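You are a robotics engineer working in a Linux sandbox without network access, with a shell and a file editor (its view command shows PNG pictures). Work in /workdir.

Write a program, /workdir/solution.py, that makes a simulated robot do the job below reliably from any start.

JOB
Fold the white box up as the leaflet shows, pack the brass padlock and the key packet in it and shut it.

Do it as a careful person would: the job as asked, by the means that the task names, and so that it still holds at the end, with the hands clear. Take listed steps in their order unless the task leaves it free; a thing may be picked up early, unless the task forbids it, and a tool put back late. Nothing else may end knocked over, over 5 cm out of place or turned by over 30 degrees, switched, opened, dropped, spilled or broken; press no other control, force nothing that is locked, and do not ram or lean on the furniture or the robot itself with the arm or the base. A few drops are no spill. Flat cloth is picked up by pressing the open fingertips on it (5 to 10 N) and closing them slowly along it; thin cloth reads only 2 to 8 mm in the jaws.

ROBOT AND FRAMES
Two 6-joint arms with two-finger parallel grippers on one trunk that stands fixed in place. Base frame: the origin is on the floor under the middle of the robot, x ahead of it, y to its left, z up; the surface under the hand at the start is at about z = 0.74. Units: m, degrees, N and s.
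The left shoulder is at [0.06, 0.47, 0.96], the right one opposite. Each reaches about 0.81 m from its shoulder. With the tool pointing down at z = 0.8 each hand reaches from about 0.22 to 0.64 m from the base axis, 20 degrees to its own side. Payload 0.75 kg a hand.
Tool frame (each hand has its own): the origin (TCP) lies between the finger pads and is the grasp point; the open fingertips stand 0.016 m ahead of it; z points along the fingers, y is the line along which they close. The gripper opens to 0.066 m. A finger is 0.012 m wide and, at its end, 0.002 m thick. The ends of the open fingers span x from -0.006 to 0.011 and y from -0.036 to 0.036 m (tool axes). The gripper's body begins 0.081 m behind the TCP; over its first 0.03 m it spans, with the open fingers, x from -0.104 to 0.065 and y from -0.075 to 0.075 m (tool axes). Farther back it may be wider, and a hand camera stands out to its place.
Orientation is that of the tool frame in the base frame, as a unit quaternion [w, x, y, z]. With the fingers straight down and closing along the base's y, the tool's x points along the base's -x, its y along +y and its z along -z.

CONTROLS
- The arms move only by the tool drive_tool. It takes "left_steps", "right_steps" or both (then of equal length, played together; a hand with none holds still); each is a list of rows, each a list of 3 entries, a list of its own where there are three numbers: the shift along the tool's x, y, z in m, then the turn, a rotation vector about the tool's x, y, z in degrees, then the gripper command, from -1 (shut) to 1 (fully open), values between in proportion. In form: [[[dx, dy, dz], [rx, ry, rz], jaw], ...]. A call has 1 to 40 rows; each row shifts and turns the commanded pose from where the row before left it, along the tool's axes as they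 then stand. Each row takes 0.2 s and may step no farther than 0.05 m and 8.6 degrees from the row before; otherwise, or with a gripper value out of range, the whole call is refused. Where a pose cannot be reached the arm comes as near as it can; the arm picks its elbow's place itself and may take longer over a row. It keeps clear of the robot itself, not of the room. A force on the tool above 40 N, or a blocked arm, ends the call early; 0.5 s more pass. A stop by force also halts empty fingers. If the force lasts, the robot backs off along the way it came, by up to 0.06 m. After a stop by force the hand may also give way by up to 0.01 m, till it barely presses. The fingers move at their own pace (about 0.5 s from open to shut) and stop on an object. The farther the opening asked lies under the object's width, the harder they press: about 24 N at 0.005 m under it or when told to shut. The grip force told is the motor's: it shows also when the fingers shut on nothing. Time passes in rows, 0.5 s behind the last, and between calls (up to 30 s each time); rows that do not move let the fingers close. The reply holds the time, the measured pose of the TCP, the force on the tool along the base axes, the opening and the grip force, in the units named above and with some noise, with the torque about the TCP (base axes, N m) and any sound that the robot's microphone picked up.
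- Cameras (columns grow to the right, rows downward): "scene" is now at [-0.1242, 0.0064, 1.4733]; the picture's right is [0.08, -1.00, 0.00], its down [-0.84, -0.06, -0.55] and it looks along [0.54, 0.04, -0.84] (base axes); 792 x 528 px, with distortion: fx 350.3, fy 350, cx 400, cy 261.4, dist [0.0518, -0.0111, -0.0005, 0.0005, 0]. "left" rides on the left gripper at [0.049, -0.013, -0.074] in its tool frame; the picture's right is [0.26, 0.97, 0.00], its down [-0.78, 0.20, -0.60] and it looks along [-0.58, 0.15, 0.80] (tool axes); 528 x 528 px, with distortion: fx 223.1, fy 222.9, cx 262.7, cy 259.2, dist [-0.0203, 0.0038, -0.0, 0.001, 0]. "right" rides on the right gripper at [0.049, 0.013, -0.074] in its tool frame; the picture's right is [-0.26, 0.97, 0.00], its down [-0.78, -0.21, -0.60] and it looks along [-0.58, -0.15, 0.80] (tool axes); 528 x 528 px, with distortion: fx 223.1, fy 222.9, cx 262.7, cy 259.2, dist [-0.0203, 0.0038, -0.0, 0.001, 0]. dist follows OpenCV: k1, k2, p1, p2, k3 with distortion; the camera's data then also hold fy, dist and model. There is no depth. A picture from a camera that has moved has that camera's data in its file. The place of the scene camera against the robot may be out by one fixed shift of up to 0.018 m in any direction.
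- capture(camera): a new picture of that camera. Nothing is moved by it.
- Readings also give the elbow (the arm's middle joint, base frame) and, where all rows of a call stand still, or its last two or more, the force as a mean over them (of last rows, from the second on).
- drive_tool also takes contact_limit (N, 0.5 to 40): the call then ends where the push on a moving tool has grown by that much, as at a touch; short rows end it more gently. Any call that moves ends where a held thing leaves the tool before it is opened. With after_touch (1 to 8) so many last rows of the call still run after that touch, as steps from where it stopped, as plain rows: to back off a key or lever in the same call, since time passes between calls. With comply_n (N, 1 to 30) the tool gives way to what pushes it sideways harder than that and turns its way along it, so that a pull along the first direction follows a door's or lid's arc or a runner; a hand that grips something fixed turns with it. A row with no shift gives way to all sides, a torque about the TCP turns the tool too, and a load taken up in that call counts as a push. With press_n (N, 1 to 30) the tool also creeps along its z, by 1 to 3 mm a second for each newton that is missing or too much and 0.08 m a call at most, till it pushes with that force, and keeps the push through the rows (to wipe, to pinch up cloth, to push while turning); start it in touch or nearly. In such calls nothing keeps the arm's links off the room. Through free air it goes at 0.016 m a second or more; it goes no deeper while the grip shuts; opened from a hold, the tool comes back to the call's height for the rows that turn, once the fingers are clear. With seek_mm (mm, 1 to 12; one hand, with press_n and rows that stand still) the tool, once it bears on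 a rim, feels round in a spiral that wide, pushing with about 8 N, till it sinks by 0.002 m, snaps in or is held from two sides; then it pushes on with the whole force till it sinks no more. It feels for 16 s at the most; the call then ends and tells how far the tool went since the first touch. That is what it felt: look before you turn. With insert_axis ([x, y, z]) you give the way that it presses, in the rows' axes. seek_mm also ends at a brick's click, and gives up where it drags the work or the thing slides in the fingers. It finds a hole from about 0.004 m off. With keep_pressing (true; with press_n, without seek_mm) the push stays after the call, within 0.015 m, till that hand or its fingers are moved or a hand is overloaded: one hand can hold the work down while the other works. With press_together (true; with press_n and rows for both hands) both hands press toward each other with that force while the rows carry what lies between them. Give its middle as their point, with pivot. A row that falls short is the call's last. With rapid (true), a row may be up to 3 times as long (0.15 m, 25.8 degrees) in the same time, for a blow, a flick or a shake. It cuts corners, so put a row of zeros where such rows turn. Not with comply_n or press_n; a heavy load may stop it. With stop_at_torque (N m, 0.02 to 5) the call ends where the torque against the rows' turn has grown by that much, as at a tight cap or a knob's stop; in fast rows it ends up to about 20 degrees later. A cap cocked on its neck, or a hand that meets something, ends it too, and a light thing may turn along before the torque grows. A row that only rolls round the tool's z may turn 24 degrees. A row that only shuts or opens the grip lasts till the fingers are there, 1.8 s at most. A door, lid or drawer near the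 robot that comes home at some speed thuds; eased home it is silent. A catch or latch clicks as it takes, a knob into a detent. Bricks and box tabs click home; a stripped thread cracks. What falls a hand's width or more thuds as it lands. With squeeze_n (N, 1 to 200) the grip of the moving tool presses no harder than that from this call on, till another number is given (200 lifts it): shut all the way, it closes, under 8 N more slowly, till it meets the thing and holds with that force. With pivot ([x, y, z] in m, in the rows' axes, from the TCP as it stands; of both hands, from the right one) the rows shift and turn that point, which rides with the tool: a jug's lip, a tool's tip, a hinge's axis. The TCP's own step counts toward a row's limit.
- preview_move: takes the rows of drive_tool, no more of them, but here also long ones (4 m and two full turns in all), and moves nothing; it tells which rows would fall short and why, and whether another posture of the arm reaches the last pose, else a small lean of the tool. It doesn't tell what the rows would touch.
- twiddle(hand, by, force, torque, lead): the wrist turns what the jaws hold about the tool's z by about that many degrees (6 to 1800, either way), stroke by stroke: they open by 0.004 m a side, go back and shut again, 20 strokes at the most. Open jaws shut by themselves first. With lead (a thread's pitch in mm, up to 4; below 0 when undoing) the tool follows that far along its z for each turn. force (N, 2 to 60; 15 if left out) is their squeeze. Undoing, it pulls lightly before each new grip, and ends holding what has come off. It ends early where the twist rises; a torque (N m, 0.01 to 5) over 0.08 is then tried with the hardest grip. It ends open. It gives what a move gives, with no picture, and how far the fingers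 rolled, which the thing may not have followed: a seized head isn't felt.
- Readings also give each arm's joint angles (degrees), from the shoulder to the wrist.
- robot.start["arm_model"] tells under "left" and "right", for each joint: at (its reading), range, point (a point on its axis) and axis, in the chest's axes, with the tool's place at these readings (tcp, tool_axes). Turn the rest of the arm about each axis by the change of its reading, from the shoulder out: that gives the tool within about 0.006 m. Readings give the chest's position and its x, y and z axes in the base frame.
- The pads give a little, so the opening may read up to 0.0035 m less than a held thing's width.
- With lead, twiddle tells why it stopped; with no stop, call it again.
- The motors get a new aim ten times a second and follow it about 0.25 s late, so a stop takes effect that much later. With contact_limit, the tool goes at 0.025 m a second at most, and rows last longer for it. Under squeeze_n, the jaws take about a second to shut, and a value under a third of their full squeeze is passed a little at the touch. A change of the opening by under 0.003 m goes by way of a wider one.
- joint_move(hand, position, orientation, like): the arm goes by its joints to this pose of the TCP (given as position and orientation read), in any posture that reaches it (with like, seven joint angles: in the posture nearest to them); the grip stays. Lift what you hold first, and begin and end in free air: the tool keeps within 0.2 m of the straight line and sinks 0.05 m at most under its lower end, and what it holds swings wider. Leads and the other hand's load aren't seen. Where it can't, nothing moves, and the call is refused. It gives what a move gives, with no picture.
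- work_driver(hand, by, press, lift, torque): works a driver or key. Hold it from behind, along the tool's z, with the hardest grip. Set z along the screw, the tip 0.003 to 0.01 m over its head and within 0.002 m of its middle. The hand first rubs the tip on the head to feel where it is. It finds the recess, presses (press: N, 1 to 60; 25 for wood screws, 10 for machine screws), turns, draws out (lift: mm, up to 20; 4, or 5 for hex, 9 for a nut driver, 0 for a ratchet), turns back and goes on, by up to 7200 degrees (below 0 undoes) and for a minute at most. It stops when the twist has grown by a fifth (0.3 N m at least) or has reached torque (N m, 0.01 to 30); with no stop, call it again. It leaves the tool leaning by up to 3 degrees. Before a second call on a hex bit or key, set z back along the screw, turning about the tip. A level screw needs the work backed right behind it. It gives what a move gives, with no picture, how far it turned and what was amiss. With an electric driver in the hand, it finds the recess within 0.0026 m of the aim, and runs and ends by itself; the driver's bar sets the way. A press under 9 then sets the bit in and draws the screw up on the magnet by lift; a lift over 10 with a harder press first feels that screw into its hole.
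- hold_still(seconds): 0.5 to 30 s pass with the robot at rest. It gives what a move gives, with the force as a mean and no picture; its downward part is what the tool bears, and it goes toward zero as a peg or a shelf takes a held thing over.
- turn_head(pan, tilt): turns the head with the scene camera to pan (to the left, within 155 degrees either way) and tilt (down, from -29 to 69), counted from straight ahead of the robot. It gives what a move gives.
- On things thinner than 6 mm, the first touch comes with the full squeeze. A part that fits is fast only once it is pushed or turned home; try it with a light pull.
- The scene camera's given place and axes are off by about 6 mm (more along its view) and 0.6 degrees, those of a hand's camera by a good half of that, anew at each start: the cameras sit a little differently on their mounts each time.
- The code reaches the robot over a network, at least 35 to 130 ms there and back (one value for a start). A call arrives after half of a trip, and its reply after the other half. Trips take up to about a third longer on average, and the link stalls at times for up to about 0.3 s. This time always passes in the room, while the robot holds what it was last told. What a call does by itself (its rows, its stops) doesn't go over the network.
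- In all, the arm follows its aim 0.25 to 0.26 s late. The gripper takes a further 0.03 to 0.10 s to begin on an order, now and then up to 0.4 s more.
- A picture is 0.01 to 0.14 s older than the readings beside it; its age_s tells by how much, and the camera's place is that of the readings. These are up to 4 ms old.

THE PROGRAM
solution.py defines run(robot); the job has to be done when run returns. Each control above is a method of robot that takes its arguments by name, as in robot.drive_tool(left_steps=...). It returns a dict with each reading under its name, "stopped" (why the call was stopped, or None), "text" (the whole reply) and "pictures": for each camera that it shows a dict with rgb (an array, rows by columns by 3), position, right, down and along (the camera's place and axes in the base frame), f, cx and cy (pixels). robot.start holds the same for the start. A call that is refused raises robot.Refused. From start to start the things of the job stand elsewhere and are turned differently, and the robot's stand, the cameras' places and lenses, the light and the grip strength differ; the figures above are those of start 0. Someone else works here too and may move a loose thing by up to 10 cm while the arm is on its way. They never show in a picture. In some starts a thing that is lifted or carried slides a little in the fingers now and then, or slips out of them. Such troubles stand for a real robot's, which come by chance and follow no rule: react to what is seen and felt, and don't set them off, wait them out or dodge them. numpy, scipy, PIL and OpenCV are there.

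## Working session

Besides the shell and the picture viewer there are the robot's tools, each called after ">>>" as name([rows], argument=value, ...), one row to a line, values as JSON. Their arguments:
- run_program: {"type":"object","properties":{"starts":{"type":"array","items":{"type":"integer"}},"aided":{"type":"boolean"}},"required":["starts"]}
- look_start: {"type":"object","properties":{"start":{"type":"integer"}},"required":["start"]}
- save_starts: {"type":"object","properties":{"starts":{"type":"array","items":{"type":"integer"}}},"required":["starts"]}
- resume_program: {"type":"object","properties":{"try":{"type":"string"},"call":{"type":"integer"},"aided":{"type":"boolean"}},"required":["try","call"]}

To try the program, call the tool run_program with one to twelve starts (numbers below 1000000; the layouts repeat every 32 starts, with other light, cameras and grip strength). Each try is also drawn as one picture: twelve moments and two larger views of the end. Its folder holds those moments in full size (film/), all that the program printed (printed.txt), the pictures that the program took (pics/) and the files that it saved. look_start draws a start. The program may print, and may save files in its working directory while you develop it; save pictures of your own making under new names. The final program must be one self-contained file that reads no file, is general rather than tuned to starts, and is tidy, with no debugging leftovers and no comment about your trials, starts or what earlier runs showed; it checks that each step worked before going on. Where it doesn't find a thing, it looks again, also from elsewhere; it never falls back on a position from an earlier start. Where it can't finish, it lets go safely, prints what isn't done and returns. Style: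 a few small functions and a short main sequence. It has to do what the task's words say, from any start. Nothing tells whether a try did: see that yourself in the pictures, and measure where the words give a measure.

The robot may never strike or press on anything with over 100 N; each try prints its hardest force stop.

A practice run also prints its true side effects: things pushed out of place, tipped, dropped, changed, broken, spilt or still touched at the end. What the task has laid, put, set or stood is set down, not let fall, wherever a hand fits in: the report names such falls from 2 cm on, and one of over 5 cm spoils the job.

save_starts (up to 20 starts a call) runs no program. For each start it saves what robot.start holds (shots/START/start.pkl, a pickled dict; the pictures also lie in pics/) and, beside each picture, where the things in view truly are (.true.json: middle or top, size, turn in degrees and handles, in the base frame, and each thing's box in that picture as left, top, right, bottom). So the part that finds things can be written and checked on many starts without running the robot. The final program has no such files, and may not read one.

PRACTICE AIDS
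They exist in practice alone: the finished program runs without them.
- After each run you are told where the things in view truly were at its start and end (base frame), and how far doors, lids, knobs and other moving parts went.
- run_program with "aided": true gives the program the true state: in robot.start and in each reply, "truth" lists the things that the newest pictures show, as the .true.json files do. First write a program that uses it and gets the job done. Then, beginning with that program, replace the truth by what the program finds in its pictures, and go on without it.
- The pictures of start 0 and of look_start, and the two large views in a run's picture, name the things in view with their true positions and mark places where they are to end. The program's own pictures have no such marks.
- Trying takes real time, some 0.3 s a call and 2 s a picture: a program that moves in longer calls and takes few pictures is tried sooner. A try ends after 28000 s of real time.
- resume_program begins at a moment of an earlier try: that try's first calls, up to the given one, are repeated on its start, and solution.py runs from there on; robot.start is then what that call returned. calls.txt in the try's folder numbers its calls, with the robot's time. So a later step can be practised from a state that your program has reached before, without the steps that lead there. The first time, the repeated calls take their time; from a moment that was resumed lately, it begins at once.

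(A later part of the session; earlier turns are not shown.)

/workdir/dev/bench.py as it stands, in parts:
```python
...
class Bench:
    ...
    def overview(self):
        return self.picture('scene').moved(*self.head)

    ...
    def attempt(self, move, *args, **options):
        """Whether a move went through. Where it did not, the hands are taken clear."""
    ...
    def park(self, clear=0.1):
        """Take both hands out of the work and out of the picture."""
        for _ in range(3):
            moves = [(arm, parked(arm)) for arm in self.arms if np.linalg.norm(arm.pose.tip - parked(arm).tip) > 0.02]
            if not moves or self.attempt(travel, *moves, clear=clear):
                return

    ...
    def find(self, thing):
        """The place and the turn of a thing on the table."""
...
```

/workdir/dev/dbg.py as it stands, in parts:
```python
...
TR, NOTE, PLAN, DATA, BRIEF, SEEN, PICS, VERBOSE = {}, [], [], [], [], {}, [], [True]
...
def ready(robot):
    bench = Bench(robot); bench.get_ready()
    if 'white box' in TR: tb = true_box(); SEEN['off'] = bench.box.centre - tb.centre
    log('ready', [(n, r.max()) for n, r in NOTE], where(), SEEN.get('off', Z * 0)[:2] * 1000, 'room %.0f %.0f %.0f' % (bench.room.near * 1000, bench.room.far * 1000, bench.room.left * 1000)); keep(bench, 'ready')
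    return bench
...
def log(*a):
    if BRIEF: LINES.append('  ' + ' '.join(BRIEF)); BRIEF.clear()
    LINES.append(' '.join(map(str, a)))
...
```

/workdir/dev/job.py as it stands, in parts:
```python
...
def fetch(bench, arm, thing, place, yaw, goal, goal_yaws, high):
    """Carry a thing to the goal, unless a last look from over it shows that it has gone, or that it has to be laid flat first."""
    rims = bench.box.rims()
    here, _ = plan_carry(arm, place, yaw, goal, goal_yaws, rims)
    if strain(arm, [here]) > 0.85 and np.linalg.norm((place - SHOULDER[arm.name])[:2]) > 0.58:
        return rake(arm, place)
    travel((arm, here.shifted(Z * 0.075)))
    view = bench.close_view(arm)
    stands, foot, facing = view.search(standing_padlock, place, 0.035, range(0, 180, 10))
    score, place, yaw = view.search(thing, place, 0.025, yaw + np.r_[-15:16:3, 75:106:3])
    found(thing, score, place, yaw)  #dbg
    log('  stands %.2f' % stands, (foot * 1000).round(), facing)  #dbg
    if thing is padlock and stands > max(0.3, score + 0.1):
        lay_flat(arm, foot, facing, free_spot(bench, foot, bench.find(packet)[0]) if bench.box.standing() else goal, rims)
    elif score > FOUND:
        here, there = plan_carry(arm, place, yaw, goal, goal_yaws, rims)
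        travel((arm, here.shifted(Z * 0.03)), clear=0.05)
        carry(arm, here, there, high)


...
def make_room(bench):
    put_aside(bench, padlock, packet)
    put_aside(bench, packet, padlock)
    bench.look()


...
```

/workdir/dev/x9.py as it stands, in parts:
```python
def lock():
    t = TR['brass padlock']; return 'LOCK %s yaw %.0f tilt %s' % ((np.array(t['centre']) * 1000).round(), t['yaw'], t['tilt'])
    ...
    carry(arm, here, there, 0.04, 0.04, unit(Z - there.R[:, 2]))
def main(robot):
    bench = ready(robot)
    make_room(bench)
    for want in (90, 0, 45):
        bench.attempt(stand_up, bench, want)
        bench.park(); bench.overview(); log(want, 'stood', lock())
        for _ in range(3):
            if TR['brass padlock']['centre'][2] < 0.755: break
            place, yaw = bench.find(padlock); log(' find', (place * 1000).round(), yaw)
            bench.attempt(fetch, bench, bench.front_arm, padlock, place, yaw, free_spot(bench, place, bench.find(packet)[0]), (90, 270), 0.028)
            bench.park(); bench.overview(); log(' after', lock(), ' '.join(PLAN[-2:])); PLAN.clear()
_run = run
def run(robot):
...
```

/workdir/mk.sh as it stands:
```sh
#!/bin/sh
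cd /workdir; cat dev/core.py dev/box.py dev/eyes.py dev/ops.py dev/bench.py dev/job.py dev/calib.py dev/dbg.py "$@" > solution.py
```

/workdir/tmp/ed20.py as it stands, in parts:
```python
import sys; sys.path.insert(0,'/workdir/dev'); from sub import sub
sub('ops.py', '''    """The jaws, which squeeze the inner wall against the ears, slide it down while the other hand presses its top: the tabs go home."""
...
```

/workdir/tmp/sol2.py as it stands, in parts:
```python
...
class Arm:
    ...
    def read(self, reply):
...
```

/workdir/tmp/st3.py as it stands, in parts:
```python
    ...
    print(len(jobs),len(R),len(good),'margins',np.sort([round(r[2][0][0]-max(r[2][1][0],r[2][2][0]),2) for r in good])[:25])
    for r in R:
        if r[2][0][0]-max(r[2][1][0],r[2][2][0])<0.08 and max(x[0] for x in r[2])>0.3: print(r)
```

>>> run_program(starts=[168,7,29,1], aided=true)

```text
start 168: the program crashed; ended at 256 s after 175 calls; force stops 0; side effects: none; picture: runs/117_start168/film.png
truly, at the start (base frame, m): white box middle [0.342, 0.022, 0.741], turned -151.0 degrees; brass padlock middle [0.309, 0.299, 0.748], turned 152.0 degrees; white box inside top [0.343, 0.021, 0.743], turned -151.0 degrees; key packet middle [0.438, 0.278, 0.748], turned -91.0 degrees; white box right side middle [0.244, -0.033, 0.741], turned to -0.0 degrees (shut 90.0, open 0.0); white box right back ear middle [0.292, -0.118, 0.741], turned to 0.0 degrees (shut 90.0, open 0.0); white box back wall middle [0.391, -0.063, 0.741], turned to -0.0 degrees (shut 90.0, open 0.0); white box right front ear middle [0.196, 0.052, 0.741], turned to -0.0 degrees (shut 90.0, open 0.0); white box front wall middle [0.294, 0.108, 0.741], turned to -0.0 degrees (shut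 90.0, open 0.0); white box wall top middle [0.28, 0.134, 0.741], turned to -0.0 degrees (shut 90.0, open 0.0); white box inner wall middle [0.265, 0.16, 0.741], turned to -0.0 degrees (shut 90.0, open 0.0); white box left side middle [0.441, 0.078, 0.741], turned to -0.0 degrees (shut 90.0, open 0.0); white box left front ear middle [0.393, 0.163, 0.741], turned to -0.0 degrees (shut 90.0, open 0.0); white box right lid wing middle [0.349, -0.197, 0.741], turned to 0.0 degrees (shut 90.0, open 0.0); white box lid middle [0.436, -0.144, 0.741], turned to 0.0 degrees (shut 90.0, open 0.0); white box left back ear middle [0.489, -0.007, 0.741], turned to 0.0 degrees (shut 90.0, open 0.0)
truly, at the end (base frame, m): white box middle [0.342, 0.022, 0.742], turned -151.0 degrees; brass padlock middle [0.315, 0.278, 0.748], turned 89.0 degrees; white box inside top [0.343, 0.021, 0.743], turned -151.0 degrees; key packet middle [0.438, 0.278, 0.748], turned -91.0 degrees; lever key middle [0.316, 0.627, 0.781], turned -90.0 degrees; cover screw middle [0.313, 0.657, 0.765], turned 90.0 degrees; cover screw middle [0.313, 0.683, 0.765], turned 90.0 degrees; white box right lid wing middle [0.349, -0.197, 0.741], turned to -0.0 degrees (shut 90.0, open 0.0); lock cover middle [0.413, 0.763, 0.747], turned -93.0 degrees; white box lid flap middle [0.479, -0.222, 0.742], turned to -0.0 degrees (shut 90.0, open 0.0); white box inner wall middle [0.265, 0.16, 0.742], turned to 0.0 degrees (shut 90.0, open 0.0); white box left front ear middle [0.393, 0.163, 0.742], turned to 0.0 degrees (shut 90.0, open 0.0); deadbolt middle [0.314, 0.793, 0.749], turned -86.0 degrees; white box wall top middle [0.28, 0.134, 0.742], turned to -0.0 degrees (shut 90.0, open 0.0); white box lid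 middle [0.436, -0.144, 0.741], turned to 0.0 degrees (shut 90.0, open 0.0); white box right back ear middle [0.292, -0.118, 0.742], turned to 0.0 degrees (shut 90.0, open 0.0)
truly, parts that move: white box right side turns from 90 (shut) to 0 (open) degrees: -0 at the start, -0 to -0 on the way, -0 at the end; white box right back ear turns from 90 (shut) to 0 (open) degrees: 0 at the start, 0 to 0 on the way, 0 at the end; white box back wall turns from 90 (shut) to 0 (open) degrees: -0 at the start, -0 to -0 on the way, 0 at the end; white box right front ear turns from 90 (shut) to 0 (open) degrees: -0 at the start, -0 to -0 on the way, 0 at the end; white box front wall turns from 90 (shut) to 0 (open) degrees: -0 at the start, -0 to -0 on the way, -0 at the end; white box wall top turns from 90 (shut) to 0 (open) degrees: -0 at the start, -0 to -0 on the way, -0 at the end; white box inner wall turns from 90 (shut) to 0 (open) degrees: -0 at the start, -0 to -0 on the way, 0 at the end; white box left side turns from 90 (shut) to 0 (open) degrees: -0 at the start, -0 to -0 on the way, 0 at the end
END t256 box 342 22 209  
Traceback (most recent call last):
  File "solution.py", line 1775, in run
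    raise RuntimeError('practice only')
RuntimeError: practice only

start 7: the program crashed; ended at 263 s after 184 calls; force stops 0; side effects: none; picture: runs/117_start7/film.png
truly, at the start (base frame, m): white box middle [0.469, -0.047, 0.741], turned 177.0 degrees; brass padlock middle [0.374, 0.214, 0.748], turned 19.0 degrees; white box inside top [0.469, -0.049, 0.743], turned 177.0 degrees; key packet middle [0.435, 0.319, 0.748], turned -106.0 degrees; white box right side middle [0.357, -0.041, 0.741], turned to -0.0 degrees (shut 90.0, open 0.0); white box right front ear middle [0.362, 0.057, 0.741], turned to -0.0 degrees (shut 90.0, open 0.0); white box right back ear middle [0.351, -0.138, 0.741], turned to 0.0 degrees (shut 90.0, open 0.0); white box front wall middle [0.475, 0.051, 0.741], turned to -0.0 degrees (shut 90.0, open 0.0); white box back wall middle [0.464, -0.145, 0.741], turned to -0.0 degrees (shut 90.0, open 0.0); white box wall top middle [0.477, 0.081, 0.741], turned to -0.0 degrees (shut 90.0, open 0.0); white box right lid wing middle [0.356, -0.235, 0.741], turned to 0.0 degrees (shut 90.0, open 0.0); white box inner wall middle [0.479, 0.11, 0.741], turned to -0.0 degrees (shut 90.0, open 0.0); white box lid middle [0.458, -0.238, 0.741], turned to -0.0 degrees (shut 90.0, open 0.0); white box left side middle [0.582, -0.054, 0.741], turned to -0.0 degrees (shut 90.0, open 0.0); white box left front ear middle [0.588, 0.044, 0.741], turned to -0.0 degrees (shut 90.0, open 0.0); white box left back ear middle [0.577, -0.151, 0.741], turned to 0.0 degrees (shut 90.0, open 0.0)
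truly, at the end (base frame, m): white box middle [0.469, -0.047, 0.741], turned 177.0 degrees; brass padlock middle [0.316, 0.235, 0.772], turned 46.0 degrees; white box inside top [0.469, -0.049, 0.743], turned 177.0 degrees; key packet middle [0.457, 0.282, 0.748], turned 180.0 degrees; lever key middle [0.365, 0.627, 0.781], turned -90.0 degrees; cover screw middle [0.363, 0.657, 0.765], turned 90.0 degrees; cover screw middle [0.363, 0.683, 0.765], turned 90.0 degrees; white box lid flap middle [0.453, -0.326, 0.741], turned to 0.0 degrees (shut 90.0, open 0.0); white box right lid wing middle [0.356, -0.235, 0.741], turned to 0.0 degrees (shut 90.0, open 0.0); white box lid middle [0.458, -0.238, 0.741], turned to -0.0 degrees (shut 90.0, open 0.0); lock cover middle [0.463, 0.763, 0.747], turned -93.0 degrees; deadbolt middle [0.364, 0.793, 0.749], turned -86.0 degrees; white box left lid wing middle [0.56, -0.247, 0.741], turned to 0.0 degrees (shut 90.0, open 0.0); white box right back ear middle [0.351, -0.138, 0.741], turned to 0.0 degrees (shut 90.0, open 0.0); white box back wall middle [0.464, -0.145, 0.741], turned to -0.0 degrees (shut 90.0, open 0.0)
truly, parts that move: white box right side turns from 90 (shut) to 0 (open) degrees: -0 at the start, -0 to -0 on the way, -0 at the end; white box right front ear turns from 90 (shut) to 0 (open) degrees: -0 at the start, -0 to -0 on the way, -0 at the end; white box right back ear turns from 90 (shut) to 0 (open) degrees: 0 at the start, 0 to 0 on the way, 0 at the end; white box front wall turns from 90 (shut) to 0 (open) degrees: -0 at the start, -0 to -0 on the way, -0 at the end; white box back wall turns from 90 (shut) to 0 (open) degrees: -0 at the start, -0 to -0 on the way, -0 at the end; white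 box wall top turns from 90 (shut) to 0 (open) degrees: -0 at the start, -0 to -0 on the way, -0 at the end; white box right lid wing turns from 90 (shut) to 0 (open) degrees: 0 at the start, 0 to 0 on the way, 0 at the end; white box inner wall turns from 90 (shut) to 0 (open) degrees: -0 at the start, -0 to -0 on the way, -0 at the end
CRASH t263 box 469 -47 177 
Traceback (most recent call last):
  File "solution.py", line 1775, in run
    raise RuntimeError('practice only')
RuntimeError: practice only

start 29: the program crashed; ended at 178 s after 136 calls; force stops 0; side effects: none; picture: runs/117_start29/film.png
truly, at the start (base frame, m): white box middle [0.309, -0.032, 0.741], turned 171.0 degrees; brass padlock middle [0.276, 0.332, 0.748], turned -2.0 degrees; white box inside top [0.309, -0.034, 0.743], turned 171.0 degrees; key packet middle [0.492, 0.326, 0.748], turned -65.0 degrees; white box right side middle [0.197, -0.015, 0.741], turned to -0.0 degrees (shut 90.0, open 0.0); white box front wall middle [0.324, 0.065, 0.741], turned to -0.0 degrees (shut 90.0, open 0.0); white box back wall middle [0.294, -0.13, 0.741], turned to -0.0 degrees (shut 90.0, open 0.0); white box wall top middle [0.329, 0.094, 0.741], turned to -0.0 degrees (shut 90.0, open 0.0); white box right front ear middle [0.212, 0.081, 0.741], turned to -0.0 degrees (shut 90.0, open 0.0); white box right back ear middle [0.182, -0.111, 0.741], turned to 0.0 degrees (shut 90.0, open 0.0); white box left side middle [0.421, -0.05, 0.741], turned to -0.0 degrees (shut 90.0, open 0.0); white box inner wall middle [0.333, 0.123, 0.741], turned to -0.0 degrees (shut 90.0, open 0.0); white box left front ear middle [0.436, 0.046, 0.741], turned to -0.0 degrees (shut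 90.0, open 0.0); white box left back ear middle [0.406, -0.146, 0.741], turned to 0.0 degrees (shut 90.0, open 0.0); white box lid middle [0.279, -0.221, 0.741], turned to -0.0 degrees (shut 90.0, open 0.0); white box right lid wing middle [0.178, -0.209, 0.741], turned to 0.0 degrees (shut 90.0, open 0.0)
truly, at the end (base frame, m): white box middle [0.309, -0.032, 0.741], turned 171.0 degrees; brass padlock middle [0.272, 0.284, 0.748], turned 89.0 degrees; white box inside top [0.309, -0.034, 0.743], turned 171.0 degrees; key packet middle [0.488, 0.286, 0.748], turned 1.0 degrees; lever key middle [0.266, 0.627, 0.781], turned -90.0 degrees; cover screw middle [0.263, 0.657, 0.765], turned 90.0 degrees; white box lid flap middle [0.266, -0.309, 0.741], turned to 0.0 degrees (shut 90.0, open 0.0); cover screw middle [0.263, 0.683, 0.765], turned 90.0 degrees; white box left lid wing middle [0.38, -0.24, 0.741], turned to 0.0 degrees (shut 90.0, open 0.0); white box lid middle [0.279, -0.221, 0.741], turned to -0.0 degrees (shut 90.0, open 0.0); lock cover middle [0.363, 0.763, 0.747], turned -93.0 degrees; white box right lid wing middle [0.178, -0.209, 0.741], turned to 0.0 degrees (shut 90.0, open 0.0); stock carton middle [0.65, 0.56, 0.785], turned -95.0 degrees; deadbolt middle [0.264, 0.793, 0.749], turned -86.0 degrees; white box left back ear middle [0.406, -0.146, 0.741], turned to 0.0 degrees (shut 90.0, open 0.0); white box back wall middle [0.294, -0.13, 0.741], turned to -0.0 degrees (shut 90.0, open 0.0)
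truly, parts that move: white box right side turns from 90 (shut) to 0 (open) degrees: -0 at the start, -0 to -0 on the way, -0 at the end; white box front wall turns from 90 (shut) to 0 (open) degrees: -0 at the start, -0 to -0 on the way, -0 at the end; white box back wall turns from 90 (shut) to 0 (open) degrees: -0 at the start, -0 to -0 on the way, -0 at the end; white box wall top turns from 90 (shut) to 0 (open) degrees: -0 at the start, -0 to -0 on the way, -0 at the end; white box right front ear turns from 90 (shut) to 0 (open) degrees: -0 at the start, -0 to -0 on the way, -0 at the end; white box right back ear turns from 90 (shut) to 0 (open) degrees: 0 at the start, 0 to 0 on the way, 0 at the end; white box left side turns from 90 (shut) to 0 (open) degrees: -0 at the start, -0 to -0 on the way, -0 at the end; white box inner wall turns from 90 (shut) to 0 (open) degrees: -0 at the start, -0 to -0 on the way, -0 at the end
END t178 box 309 -32 171  
Traceback (most recent call last):
  File "solution.py", line 1775, in run
    raise RuntimeError('practice only')
RuntimeError: practice only

start 1: the program crashed; ended at 232 s after 156 calls; force stops 0; side effects: none; picture: runs/117_start1/film.png
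truly, at the start (base frame, m): white box middle [0.422, -0.065, 0.741], turned 173.0 degrees; brass padlock middle [0.492, 0.198, 0.748], turned 16.0 degrees; white box inside top [0.422, -0.066, 0.743], turned 173.0 degrees; key packet middle [0.41, 0.216, 0.748], turned 3.0 degrees; white box right side middle [0.31, -0.051, 0.741], turned to -0.0 degrees (shut 90.0, open 0.0); white box inner wall middle [0.441, 0.092, 0.741], turned to -0.0 degrees (shut 90.0, open 0.0); white box right back ear middle [0.298, -0.148, 0.741], turned to 0.0 degrees (shut 90.0, open 0.0); white box right front ear middle [0.322, 0.046, 0.741], turned to -0.0 degrees (shut 90.0, open 0.0); white box back wall middle [0.41, -0.162, 0.741], turned to -0.0 degrees (shut 90.0, open 0.0); white box wall top middle [0.438, 0.063, 0.741], turned to -0.0 degrees (shut 90.0, open 0.0); white box front wall middle [0.434, 0.033, 0.741], turned to -0.0 degrees (shut 90.0, open 0.0); white box right lid wing middle [0.298, -0.245, 0.741], turned to 0.0 degrees (shut 90.0, open 0.0); white box left side middle [0.535, -0.078, 0.741], turned to -0.0 degrees (shut 90.0, open 0.0); white box lid middle [0.399, -0.254, 0.741], turned to 0.0 degrees (shut 90.0, open 0.0); white box left back ear middle [0.523, -0.175, 0.741], turned to 0.0 degrees (shut 90.0, open 0.0); white box left front ear middle [0.546, 0.019, 0.741], turned to -0.0 degrees (shut 90.0, open 0.0)
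truly, at the end (base frame, m): white box middle [0.422, -0.065, 0.741], turned 173.0 degrees; brass padlock middle [0.493, 0.266, 0.748], turned 171.0 degrees; white box inside top [0.422, -0.066, 0.743], turned 173.0 degrees; key packet middle [0.32, 0.281, 0.748], turned 0.0 degrees; lever key middle [0.366, 0.577, 0.781], turned -90.0 degrees; white box lid flap middle [0.388, -0.342, 0.741], turned to 0.0 degrees (shut 90.0, open 0.0); white box right lid wing middle [0.298, -0.245, 0.741], turned to 0.0 degrees (shut 90.0, open 0.0); white box lid middle [0.399, -0.254, 0.741], turned to 0.0 degrees (shut 90.0, open 0.0); lock cover middle [0.463, 0.713, 0.747], turned -93.0 degrees; white box left lid wing middle [0.5, -0.27, 0.741], turned to 0.0 degrees (shut 90.0, open 0.0); deadbolt middle [0.364, 0.743, 0.749], turned -86.0 degrees; white box right back ear middle [0.298, -0.148, 0.741], turned to 0.0 degrees (shut 90.0, open 0.0); white box back wall middle [0.41, -0.162, 0.741], turned to -0.0 degrees (shut 90.0, open 0.0); keyhole curtain middle [0.426, 0.822, 0.749], turned -65.0 degrees
truly, parts that move: white box right side turns from 90 (shut) to 0 (open) degrees: -0 at the start, -0 to -0 on the way, -0 at the end; white box inner wall turns from 90 (shut) to 0 (open) degrees: -0 at the start, -0 to -0 on the way, -0 at the end; white box right back ear turns from 90 (shut) to 0 (open) degrees: 0 at the start, 0 to 0 on the way, 0 at the end; white box right front ear turns from 90 (shut) to 0 (open) degrees: -0 at the start, -0 to -0 on the way, -0 at the end; white box back wall turns from 90 (shut) to 0 (open) degrees: -0 at the start, -0 to -0 on the way, -0 at the end; white box wall top turns from 90 (shut) to 0 (open) degrees: -0 at the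 start, -0 to -0 on the way, -0 at the end; white box front wall turns from 90 (shut) to 0 (open) degrees: -0 at the start, -0 to -0 on the way, -0 at the end; white box right lid wing turns from 90 (shut) to 0 (open) degrees: 0 at the start, 0 to 0 on the way, 0 at the end
END t232 box 422 -65 173  
Traceback (most recent call last):
  File "solution.py", line 1775, in run
    raise RuntimeError('practice only')
RuntimeError: practice only
```

```bash
cd /workdir && cp keep/final113.py solution.py; for d in runs/117_*; do echo "== $d"; cut -c1-170 $d/log.txt; done
```

```text
== runs/117_start1
  rehome False r e[-5 -2  2] r[0 0 0] F[-1  1 -7] g65.9/0
ready [(10, np.float64(2.0)), (10, np.float64(2.4))] t89 box 422 -65 173  [-2.2 -0.1] room 250 555 345
  found padlock 0.70 [494 182] 10 d[ 0 -1] -6
  found packet 0.78 [408 216] 274 d[0 0] 1
  found padlock 0.73 [495 181] 16 d[ 1 -2] 0
  stands 0.40 [495. 187. 740.] 110
  here l e[2 0 0] r[0 0 0] F[ 3 -2  4] g65.9/0
  grip l e[1 0 0] r[0 0 0] F[ 9 -7  5] g39.6/21
  found padlock 0.71 [500 284] 96 d[1 1] 6
  found packet 0.78 [408 216] 274 d[0 0] 1
  found packet 0.78 [408 216] 274 d[0 0] 1
  found padlock 0.70 [500 284] 96 d[1 1] 6
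  found packet 0.82 [409 217] 274 d[1 1] 1
  stands 0.18 [417. 213. 740.] 0
  here l e[1 1 2] r[0 0 0] F[ 2 -2  4] g65.8/0
  grip l e[ 0  2 -2] r[0 0 0] F[-1  1  4] g42.3/20
  found packet 0.76 [318 280] 274 d[ 0 -1] 4
  found padlock 0.69 [500 284] 96 d[1 1] 6
look#90 1.00 t135 box 422 -65 173  d[0 0] -0.1  
  found padlock 0.68 [500 282] 88 d[ 1 -1] -2
  found packet 0.76 [320 280] 274 d[ 2 -1] 4
stand 0.9597525603182262
  here l e[1 2 1] r[0 0 0] F[-7  5  5] g65.5/0
  grip l e[1 1 1] r[0 0 0] F[-4  4  4] g39.5/21
  ! 152.0 left hand out of reach, approached as far as the arm can: row 13 (row 13: joint 6 at its end (1 is at the shou
  TROUBLE stand_up the arms were stopped: out of reach t152 box 422 -65 173  -
  ! 153.4 left hand out of reach, approached as far as the arm can: row 4 (row 4: joint 6 at its end (1 is at the should
90 stood LOCK [491. 260. 748.] yaw 122 tilt 0
  found padlock 0.68 [506 268] 120 d[4 0] -2
  found packet 0.76 [320 280] 274 d[ 2 -1] 4
stand 0.6651736796839169
  here l e[ 0 -1 -2] r[0 0 0] F[-7  5  5] g65.9/0
  grip l e[ 0 -2 -1] r[0 0 0] F[-3  3  2] g0.0/15
  TROUBLE stand_up the jaws did not get the thing t174 box 422 -65 173  -
0 stood LOCK [562. 267. 748.] yaw 123 tilt 0
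  found padlock 0.70 [576 276] 124 d[3 0] 1
  found packet 0.76 [320 280] 274 d[ 2 -1] 4
stand 0.9115486715151598
  here l e[0 1 0] r[0 0 0] F[-9  6  5] g65.9/0
  grip l e[ 1 -1  0] r[-1  0  0] F[-9  8  4] g40.2/21
45 stood LOCK [507. 232. 772.] yaw -139 tilt 90
  found padlock 0.43 [508 234] 274 d[ 14 -10] 53
  found padlock 0.64 [512 230] 244 d[ 18 -14] 23
 find [512. 230. 740.] 244
  found packet 0.76 [318 280] 274 d[ 0 -1] 4
  found padlock 0.34 [499 239] 235 d[ 5 -5] 14
  stands 0.68 [507. 231. 740.] 130
  here l e[1 2 2] r[0 0 0] F[ 2 -1  4] g65.5/0
  grip l e[2 1 0] r[0 0 0] F[2 0 7] g16.6/21
 after LOCK [493. 266. 748.] yaw 171 tilt 0 l0.41 l0.48
END t232 box 422 -65 173  
== runs/117_start168
ready [(10, np.float64(9.1)), (10, np.float64(1.8))] t80 box 342 22 209  [-2.   2.3] room 230 590 395
  found padlock 0.76 [314 315] 154 d[-1  0] 2
  found packet 0.78 [436 281] 356 d[0 1] -3
  found padlock 0.73 [315 314] 151 d[ 0 -1] -1
  stands 0.39 [311. 310. 740.] 60
  here l e[0 0 0] r[0 0 0] F[ 2 -1  5] g66.0/0
  grip l e[ 1  1 -1] r[0 0 0] F[-1  1  5] g39.5/31
  found padlock 0.74 [310 281] 88 d[1 0] -2
  found packet 0.78 [436 281] 356 d[0 1] -3
  found packet 0.78 [436 281] 356 d[0 1] -3
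  found padlock 0.74 [310 281] 88 d[1 0] -2
look#76 0.94 t110 box 342 22 209  d[1 0] 0.2  
  found padlock 0.74 [310 281] 88 d[1 0] -2
  found packet 0.78 [436 281] 356 d[0 1] -3
stand 1.1479534690897002
  here l e[ 1 -1  0] r[0 0 0] F[-3  4  5] g65.8/0
  grip l e[ 2 -1  0] r[0 0 0] F[-2  3  7] g39.5/31
90 stood LOCK [307. 233. 773.] yaw 90 tilt 89
  found padlock 0.55 [308 239] 294 d[-13   4] 24
 find [308. 239. 740.] 294
  found packet 0.78 [436 281] 356 d[0 1] -3
  found padlock 0.35 [299 234] 288 d[-22  -1] 18
  stands 0.66 [307. 236. 740.] 0
  here l e[1 0 1] r[0 0 1] F[ 3 -1  4] g65.6/0
  grip l e[-1  1 -2] r[0 0 0] F[ 4 -1  9] g16.4/31
 after LOCK [303. 282. 748.] yaw 97 tilt 180 l0.25 l0.48
  found padlock 0.71 [286 283] 280 d[-31  -3] 3
  found packet 0.78 [436 281] 356 d[0 1] -3
stand 0.7142723751762925
  here l e[ 1 -1  1] r[0 0 0] F[-7  3  5] g65.8/0
  grip l e[ 2 -1 -1] r[0 0 0] F[-6  4  6] g39.6/31
0 stood LOCK [293. 232. 772.] yaw 178 tilt 90
  found padlock 0.51 [292 235] 210 d[  0 -15] 32
 find [292. 235. 740.] 210
  found packet 0.78 [436 281] 356 d[0 1] -3
  found padlock 0.46 [293 234] 216 d[  1 -16] 38
  stands 0.57 [293. 232. 740.] 80
  here l e[0 0 1] r[0 0 0] F[ 2 -2  4] g65.6/0
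  grip l e[ 0  0 -1] r[0 0 0] F[-3  4  5] g16.3/31
 after LOCK [313. 277. 748.] yaw -88 tilt 0 l0.32 l0.48
  found padlock 0.74 [296 279] 270 d[1 0] -2
  found packet 0.78 [436 281] 356 d[0 1] -3
stand 0.8233988924509358
  here l e[1 1 0] r[0 0 0] F[-7  4  6] g65.8/0
  grip l e[ 1  0 -1] r[0 0 0] F[-10   5   6] g39.4/31
45 stood LOCK [292. 237. 772.] yaw 49 tilt 90
  found padlock 0.43 [294 237] 206 d[-8  8] -23
  found padlock 0.31 [294 235] 218 d[-8  6] -11
  rehome False l e[-3  4  5] r[0 0 0] F[-8 10 -3] g65.3/0
  found padlock 0.47 [294 239] 210 d[-8 10] -19
 find [294. 239. 740.] 210
  found packet 0.78 [436 281] 356 d[0 1] -3
  found padlock 0.52 [289 242] 219 d[-13  13] -10
  stands 0.57 [291. 238. 740.] 140
  here l e[ 0 -2 -1] r[0 0 0] F[ 2 -2  4] g65.3/0
  grip l e[ 0 -1 -1] r[0 0 0] F[ 1 -2  1] g40.5/31
 after LOCK [296. 278. 772.] yaw 94 tilt 90 l0.32 l0.32
  found padlock 0.60 [296 283] 290 d[-14   2] 16
 find [296. 283. 740.] 290
  found packet 0.78 [436 281] 356 d[0 1] -3
  found padlock 0.42 [287 280] 284 d[-23  -1] 10
  stands 0.64 [295. 280. 740.] 0
  here l e[-1 -1  1] r[0 0 0] F[ 1 -1  4] g65.9/0
  grip l e[-1  0 -1] r[0 0 0] F[ 1 -1  6] g16.4/31
 after LOCK [315. 278. 748.] yaw 89 tilt 180 l0.32 l0.48
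END t256 box 342 22 209  
== runs/117_start29
ready [(10, np.float64(3.6)), (10, np.float64(6.4))] t81 box 309 -32 171  [-1.7 -3.8] room 235 505 390
  found padlock 0.74 [277 313] 358 d[3 1] 0
  found packet 0.82 [495 321] 24 d[ 5 -1] -1
  found padlock 0.72 [280 314] 1 d[6 2] 3
  stands 0.40 [280. 318. 740.] 90
  here l e[ 1 -1  0] r[0 0 0] F[1 0 4] g65.6/0
  grip l e[ 1  0 -1] r[0 0 0] F[ 4 -3  5] g39.4/34
  found padlock 0.74 [291 281] 90 d[5 1] 1
  found packet 0.82 [495 321] 24 d[ 5 -1] -1
  found packet 0.82 [495 321] 24 d[ 5 -1] -1
  found padlock 0.74 [291 281] 90 d[5 1] 1
  found packet 0.85 [494 320] 24 d[ 4 -2] -1
  stands 0.17 [480. 350. 740.] 120
  here l e[0 1 1] r[0 0 0] F[0 0 4] g66.0/0
  grip l e[0 0 0] r[0 0 0] F[-1  0  5] g42.3/32
  found packet 0.77 [491 281] 270 d[ 5 -1] -1
  found padlock 0.74 [291 281] 90 d[5 1] 1
look#90 0.94 t128 box 309 -32 171  d[-1  1] -0.5  
  found padlock 0.75 [291 281] 90 d[5 1] 1
  found packet 0.77 [491 281] 270 d[ 5 -1] -1
stand 1.1479534690897002
  ! 138.1 left hand out of reach, approached as far as the arm can: row 3 (row 3: the arm would meet the robot's body; s
  TROUBLE stand_up the arms were stopped: out of reach t138 box 309 -32 171  -
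90 stood LOCK [272. 284. 748.] yaw 89 tilt 0
  found padlock 0.75 [291 281] 90 d[5 1] 1
  found packet 0.77 [491 281] 270 d[ 5 -1] -1
stand 1.1479534690897002
  ! 153.5 left hand out of reach, approached as far as the arm can: row 3 (row 3: the arm would meet the robot's body; s
  TROUBLE stand_up the arms were stopped: out of reach t154 box 309 -32 171  -
0 stood LOCK [272. 284. 748.] yaw 89 tilt 0
  found padlock 0.75 [291 281] 90 d[5 1] 1
  found packet 0.77 [491 281] 270 d[ 5 -1] -1
stand 1.1479534690897002
  ! 169.0 left hand out of reach, approached as far as the arm can: row 3 (row 3: the arm would meet the robot's body; s
  TROUBLE stand_up the arms were stopped: out of reach t169 box 309 -32 171  -
45 stood LOCK [272. 284. 748.] yaw 89 tilt 0
END t178 box 309 -32 171  
== runs/117_start7
ready [(10, np.float64(3.3)), (10, np.float64(2.2))] t86 box 469 -47 177  [ 1.1 -2.8] room 250 635 390
  found padlock 0.77 [382 196] 20 d[2 0] 1
  found packet 0.80 [438 316] 164 d[2 0] 0
  found padlock 0.75 [383 197] 20 d[3 1] 1
  stands 0.40 [381. 203. 740.] 110
  here l e[ 0 -1  0] r[ 0  0 -1] F[ 2 -1  4] g65.7/0
  grip l e[ 0 -1 -1] r[0 0 0] F[ 3 -4  7] g39.2/28
  found padlock 0.78 [320 280] 90 d[3 1] -1
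  found packet 0.80 [438 316] 164 d[2 0] 0
  found packet 0.80 [438 316] 164 d[2 0] 0
  found padlock 0.78 [320 280] 90 d[3 1] -1
  found packet 0.85 [437 317] 164 d[1 1] 0
  stands 0.18 [441. 325. 740.] 80
  here l e[-1  2  0] r[0 0 0] F[ 3 -1  4] g65.5/0
  grip l e[-1  1 -1] r[ 0  0 -1] F[-3  1  4] g42.3/28
  found packet 0.77 [462 280] 90 d[4 1] 0
  found padlock 0.78 [320 280] 90 d[3 1] -1
look#92 1.00 t133 box 469 -47 177  d[0 1] -0.7  
  found padlock 0.77 [320 280] 90 d[3 1] -1
  found packet 0.77 [462 280] 90 d[4 1] 0
  rehome False l e[ 7 -5 -2] r[0 0 0] F[-6  5  2] g66.4/0
stand 1.029996388884068
  here l e[ 1 -1  1] r[0 0 0] F[-2  4  5] g66.4/0
  grip l e[ 1 -2  0] r[0 0 0] F[-1  4  6] g39.5/29
90 stood LOCK [316. 236. 772.] yaw 90 tilt 90
  found padlock 0.61 [322 236] 286 d[-11   3] 16
 find [322. 236. 740.] 286
  found packet 0.77 [462 280] 90 d[4 1] 0
  found padlock 0.36 [309 235] 283 d[-24   2] 13
  stands 0.68 [319. 235. 740.] 0
  here l e[ 0 -2  1] r[0 0 0] F[ 1 -2  3] g65.5/0
  grip l e[ 0 -1 -1] r[0 0 0] F[ 2 -2  6] g16.8/28
 after LOCK [303. 297. 748.] yaw 102 tilt 180 l0.21 l0.48
  found padlock 0.75 [292 292] 284 d[-28  -6] 2
  found packet 0.77 [462 280] 90 d[4 1] 0
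stand 0.7018666546102112
  here l e[0 0 0] r[0 0 0] F[-6  2  4] g65.6/0
  grip l e[1 0 0] r[0 0 0] F[-8  3  5] g39.6/28
0 stood LOCK [299. 237. 772.] yaw -179 tilt 90
  found padlock 0.41 [304 234] 158 d[  4 -16] -23
  found padlock 0.33 [302 244] 176 d[ 2 -6] -5
  found padlock 0.59 [302 236] 0 d[  2 -14] -1
 find [302. 236. 740.] 0
  found packet 0.77 [462 280] 90 d[4 1] 0
  found padlock 0.40 [303 233] 15 d[  3 -17] 14
  stands 0.60 [301. 233. 740.] 90
  here l e[0 0 0] r[0 0 0] F[ 2 -2  4] g65.4/0
  grip l e[ 0  0 -1] r[0 0 1] F[0 0 6] g16.7/28
 after LOCK [327. 279. 748.] yaw -89 tilt 0 l0.42 l0.48
  found padlock 0.75 [314 276] 272 d[2 0] 1
  found packet 0.77 [462 280] 90 d[4 1] 0
  rehome False l e[-4  2 -5] r[1 0 0] F[-3  3  3] g65.3/0
stand 0.8079454597313158
  here l e[ 0 -2 -1] r[0 0 0] F[-6  3  4] g65.3/0
  grip l e[ 1 -2 -2] r[0 0 0] F[-6  3  3] g39.3/28
45 stood LOCK [316. 235. 772.] yaw 46 tilt 90
  found padlock 0.35 [318 238] 272 d[-11  17] 46
  found padlock 0.35 [314 240] 218 d[-15  19] -8
  found padlock 0.38 [320 234] 6 d[-9 13] -40
  found padlock 0.20 [688 422] 42 d[359 201] -4
  found padlock 0.21 [ 266 -296] 92 d[ -63 -517] 46
  found padlock 0.17 [674 372] 10 d[345 151] -36
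  found padlock 0.19 [480 284] 90 d[151  63] 44
  found padlock 0.16 [718 362] 30 d[389 141] -16
  found padlock 0.17 [ 592 -206] 18 d[ 263 -427] -28
Traceback (most recent call last):
  File "solution.py", line 1739, in run
    try: main(Spy(robot)); log('END', where(), angles())
         ~~~~^^^^^^^^^^^^
  File "solution.py", line 1769, in main
    place, yaw = bench.find(padlock); log(' find', (place * 1000).round(), yaw)
                 ~~~~~~~~~~^^^^^^^^^
  File "solution.py", line 1490, in find
    return self.find(standing_padlock)
           ~~~~~~~~~^^^^^^^^^^^^^^^^^^
  File "solution.py", line 1486, in find
    found(thing, score, place, yaw)  #dbg
    ~~~~~^^^^^^^^^^^^^^^^^^^^^^^^^^
  File "solution.py", line 1734, in found
    n, off, dy = {'padlock': ('brass padlock', 0, -16), 'packet': ('key packet', 90, 0)}[thing.__name__]; o = '  found %s %.2f %s %.0f' % (thing.__name__, score, (place[:
                 ~~~~~~~~~~~~~~~~~~~~~~~~~~~~~~~~~~~~~~~~~~~~~~~~~~~~~~~~~~~~~~~~~~~~~~~^^^^^^^^^^^^^^^^
KeyError: 'standing_padlock'

CRASH t263 box 469 -47 177 
```

```bash
cd /workdir && python3 - <<'E'
import sys; sys.path.insert(0,'/workdir/dev'); from sub import sub
sub('job.py','stands > max(0.3, score + 0.1)','stands > max(0.3, score - 0.05)')
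sub('dbg.py',"{'padlock': ('brass padlock', 0, -16),","{'standing_padlock': ('brass padlock', 90, 0), 'padlock': ('brass padlock', 0, -16),")
s=open('/workdir/dev/x9.py').read()
a=s.index('def main'); b=s.index('_run = run')
s=s[:a]+'''def main(robot):
    bench = ready(robot)
    make_room(bench)
    bench.attempt(stand_up, bench, 45)
    bench.park(); bench.overview(); log('stood', lock())
    log('direct', bench.find(standing_padlock))
    bench.box.standing = lambda: True
    for _ in range(2):
        bench.attempt(fetch, bench, bench.front_arm, padlock, *bench.find(padlock), bench.box(-32, 0, 3), bench.box.yaw + np.array([0, 180]), 0.072)
        bench.park(); bench.overview(); log(' after', lock(), ' '.join(PLAN[-2:])); PLAN.clear()
'''+s[b:]
open('/workdir/dev/x9.py','w').write(s)
E
./mk.sh dev/x9.py; sed -i "s/^    for r in R:/    print('lying minus base',np.sort([round(r[2][0][0]-r[2][1][0],2) for r in good])[:12])\n    for r in []:/" tmp/st3.py; OMP_NUM_THREADS=1 python3 tmp/st3.py | tail -1
```

```text
lying minus base [0.18 0.19 0.22 0.22 0.23 0.23 0.24 0.24 0.24 0.24 0.26 0.27]
```

>>> run_program(starts=[7,168], aided=true)

```text
start 7: the program crashed; ended at 319 s after 266 calls; force stops 12, the hardest at 49 N; side effects: none; picture: runs/118_start7/film.png
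truly, at the start (base frame, m): white box middle [0.469, -0.047, 0.741], turned 177.0 degrees; brass padlock middle [0.374, 0.214, 0.748], turned 19.0 degrees; white box inside top [0.469, -0.049, 0.743], turned 177.0 degrees; key packet middle [0.435, 0.319, 0.748], turned -106.0 degrees; white box right side middle [0.357, -0.041, 0.741], turned to -0.0 degrees (shut 90.0, open 0.0); white box right front ear middle [0.362, 0.057, 0.741], turned to -0.0 degrees (shut 90.0, open 0.0); white box right back ear middle [0.351, -0.138, 0.741], turned to 0.0 degrees (shut 90.0, open 0.0); white box front wall middle [0.475, 0.051, 0.741], turned to -0.0 degrees (shut 90.0, open 0.0); white box back wall middle [0.464, -0.145, 0.741], turned to -0.0 degrees (shut 90.0, open 0.0); white box wall top middle [0.477, 0.081, 0.741], turned to -0.0 degrees (shut 90.0, open 0.0); white box right lid wing middle [0.356, -0.235, 0.741], turned to 0.0 degrees (shut 90.0, open 0.0); white box inner wall middle [0.479, 0.11, 0.741], turned to -0.0 degrees (shut 90.0, open 0.0); white box lid middle [0.458, -0.238, 0.741], turned to -0.0 degrees (shut 90.0, open 0.0); white box left side middle [0.582, -0.054, 0.741], turned to -0.0 degrees (shut 90.0, open 0.0); white box left front ear middle [0.588, 0.044, 0.741], turned to -0.0 degrees (shut 90.0, open 0.0); white box left back ear middle [0.577, -0.151, 0.741], turned to 0.0 degrees (shut 90.0, open 0.0)
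truly, at the end (base frame, m): white box middle [0.469, -0.047, 0.741], turned 177.0 degrees; brass padlock middle [0.305, 0.282, 0.748], turned 87.0 degrees; white box inside top [0.469, -0.049, 0.743], turned 177.0 degrees; key packet middle [0.363, 0.308, 0.748], turned -84.0 degrees; white box inner wall middle [0.479, 0.11, 0.741], turned to -0.0 degrees (shut 90.0, open 0.0); white box right front ear middle [0.362, 0.057, 0.741], turned to -0.0 degrees (shut 90.0, open 0.0); white box wall top middle [0.477, 0.081, 0.741], turned to -0.0 degrees (shut 90.0, open 0.0); white box front wall middle [0.475, 0.051, 0.741], turned to -0.0 degrees (shut 90.0, open 0.0); white box lid flap middle [0.453, -0.326, 0.741], turned to 0.0 degrees (shut 90.0, open 0.0); lever key middle [0.365, 0.627, 0.781], turned -90.0 degrees; white box right lid wing middle [0.356, -0.235, 0.741], turned to 0.0 degrees (shut 90.0, open 0.0); cover screw middle [0.363, 0.657, 0.765], turned 90.0 degrees; white box right side middle [0.357, -0.041, 0.741], turned to -0.0 degrees (shut 90.0, open 0.0); white box left front ear middle [0.588, 0.044, 0.741], turned to -0.0 degrees (shut 90.0, open 0.0); white box lid middle [0.458, -0.238, 0.741], turned to -0.0 degrees (shut 90.0, open 0.0); cover screw middle [0.363, 0.683, 0.765], turned 90.0 degrees
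truly, parts that move: white box right side turns from 90 (shut) to 0 (open) degrees: -0 at the start, -0 to -0 on the way, -0 at the end; white box right front ear turns from 90 (shut) to 0 (open) degrees: -0 at the start, -0 to -0 on the way, -0 at the end; white box right back ear turns from 90 (shut) to 0 (open) degrees: 0 at the start, 0 to 0 on the way, 0 at the end; white box front wall turns from 90 (shut) to 0 (open) degrees: -0 at the start, -0 to -0 on the way, -0 at the end; white box back wall turns from 90 (shut) to 0 (open) degrees: -0 at the start, -0 to -0 on the way, -0 at the end; white box wall top turns from 90 (shut) to 0 (open) degrees: -0 at the start, -0 to -0 on the way, -0 at the end; white box right lid wing turns from 90 (shut) to 0 (open) degrees: 0 at the start, 0 to 0 on the way, 0 at the end; white box inner wall turns from 90 (shut) to 0 (open) degrees: -0 at the start, -0 to -0 on the way, -0 at the end
FAILED the packet could not be laid aside t319 box 469 -47 177   l0.33 l0.33 l0.35 l0.35 l0.40 l0.40 l0.40 l0.42 l0.40 l0.40 l0.40 l0.40 l0.40 l0.40 l0.40 l0.40 l0.40 l0.40 l0.40 l0.40 l0.40 l0.40 l0.
Traceback (most recent call last):
  File "solution.py", line 1774, in run
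    raise RuntimeError('practice only')
RuntimeError: practice only

start 168: the program crashed; ended at 150 s after 111 calls; force stops 0; side effects: none; picture: runs/118_start168/film.png
truly, at the start (base frame, m): white box middle [0.342, 0.022, 0.741], turned -151.0 degrees; brass padlock middle [0.309, 0.299, 0.748], turned 152.0 degrees; white box inside top [0.343, 0.021, 0.743], turned -151.0 degrees; key packet middle [0.438, 0.278, 0.748], turned -91.0 degrees; white box right side middle [0.244, -0.033, 0.741], turned to -0.0 degrees (shut 90.0, open 0.0); white box right back ear middle [0.292, -0.118, 0.741], turned to 0.0 degrees (shut 90.0, open 0.0); white box back wall middle [0.391, -0.063, 0.741], turned to -0.0 degrees (shut 90.0, open 0.0); white box right front ear middle [0.196, 0.052, 0.741], turned to -0.0 degrees (shut 90.0, open 0.0); white box front wall middle [0.294, 0.108, 0.741], turned to -0.0 degrees (shut 90.0, open 0.0); white box wall top middle [0.28, 0.134, 0.741], turned to -0.0 degrees (shut 90.0, open 0.0); white box inner wall middle [0.265, 0.16, 0.741], turned to -0.0 degrees (shut 90.0, open 0.0); white box left side middle [0.441, 0.078, 0.741], turned to -0.0 degrees (shut 90.0, open 0.0); white box left front ear middle [0.393, 0.163, 0.741], turned to -0.0 degrees (shut 90.0, open 0.0); white box right lid wing middle [0.349, -0.197, 0.741], turned to 0.0 degrees (shut 90.0, open 0.0); white box lid middle [0.436, -0.144, 0.741], turned to 0.0 degrees (shut 90.0, open 0.0); white box left back ear middle [0.489, -0.007, 0.741], turned to 0.0 degrees (shut 90.0, open 0.0)
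truly, at the end (base frame, m): white box middle [0.342, 0.022, 0.741], turned -151.0 degrees; brass padlock middle [0.323, 0.304, 0.748], turned 128.0 degrees; white box inside top [0.343, 0.021, 0.743], turned -151.0 degrees; key packet middle [0.438, 0.278, 0.748], turned -91.0 degrees; white box lid flap middle [0.479, -0.221, 0.741], turned to 0.0 degrees (shut 90.0, open 0.0); lever key middle [0.316, 0.627, 0.781], turned -90.0 degrees; white box right lid wing middle [0.349, -0.197, 0.741], turned to 0.0 degrees (shut 90.0, open 0.0); white box lid middle [0.436, -0.144, 0.741], turned to 0.0 degrees (shut 90.0, open 0.0); cover screw middle [0.313, 0.657, 0.765], turned 90.0 degrees; white box left lid wing middle [0.527, -0.097, 0.741], turned to 0.0 degrees (shut 90.0, open 0.0); white box right back ear middle [0.292, -0.118, 0.741], turned to 0.0 degrees (shut 90.0, open 0.0); white box back wall middle [0.391, -0.063, 0.741], turned to -0.0 degrees (shut 90.0, open 0.0); leaflet middle [0.684, -0.07, 0.873], turned -91.0 degrees; white box left back ear middle [0.489, -0.007, 0.741], turned to 0.0 degrees (shut 90.0, open 0.0); lock cover middle [0.413, 0.763, 0.747], turned -93.0 degrees; white box inner wall middle [0.265, 0.16, 0.741], turned to -0.0 degrees (shut 90.0, open 0.0)
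truly, parts that move: white box right side turns from 90 (shut) to 0 (open) degrees: -0 at the start, -0 to -0 on the way, -0 at the end; white box right back ear turns from 90 (shut) to 0 (open) degrees: 0 at the start, 0 to 0 on the way, 0 at the end; white box back wall turns from 90 (shut) to 0 (open) degrees: -0 at the start, -0 to -0 on the way, -0 at the end; white box right front ear turns from 90 (shut) to 0 (open) degrees: -0 at the start, -0 to -0 on the way, -0 at the end; white box front wall turns from 90 (shut) to 0 (open) degrees: -0 at the start, -0 to -0 on the way, -0 at the end; white box wall top turns from 90 (shut) to 0 (open) degrees: -0 at the start, -0 to -0 on the way, -0 at the end; white box inner wall turns from 90 (shut) to 0 (open) degrees: -0 at the start, -0 to -0 on the way, -0 at the end; white box left side turns from 90 (shut) to 0 (open) degrees: -0 at the start, -0 to -0 on the way, -0 at the end
FAILED the padlock is not to be seen t150 box 342 22 209   l0.40 l1.15[ 0.4  0.8  0.8  1.   1.2 -3. ]
Traceback (most recent call last):
  File "solution.py", line 1774, in run
    raise RuntimeError('practice only')
RuntimeError: practice only
```

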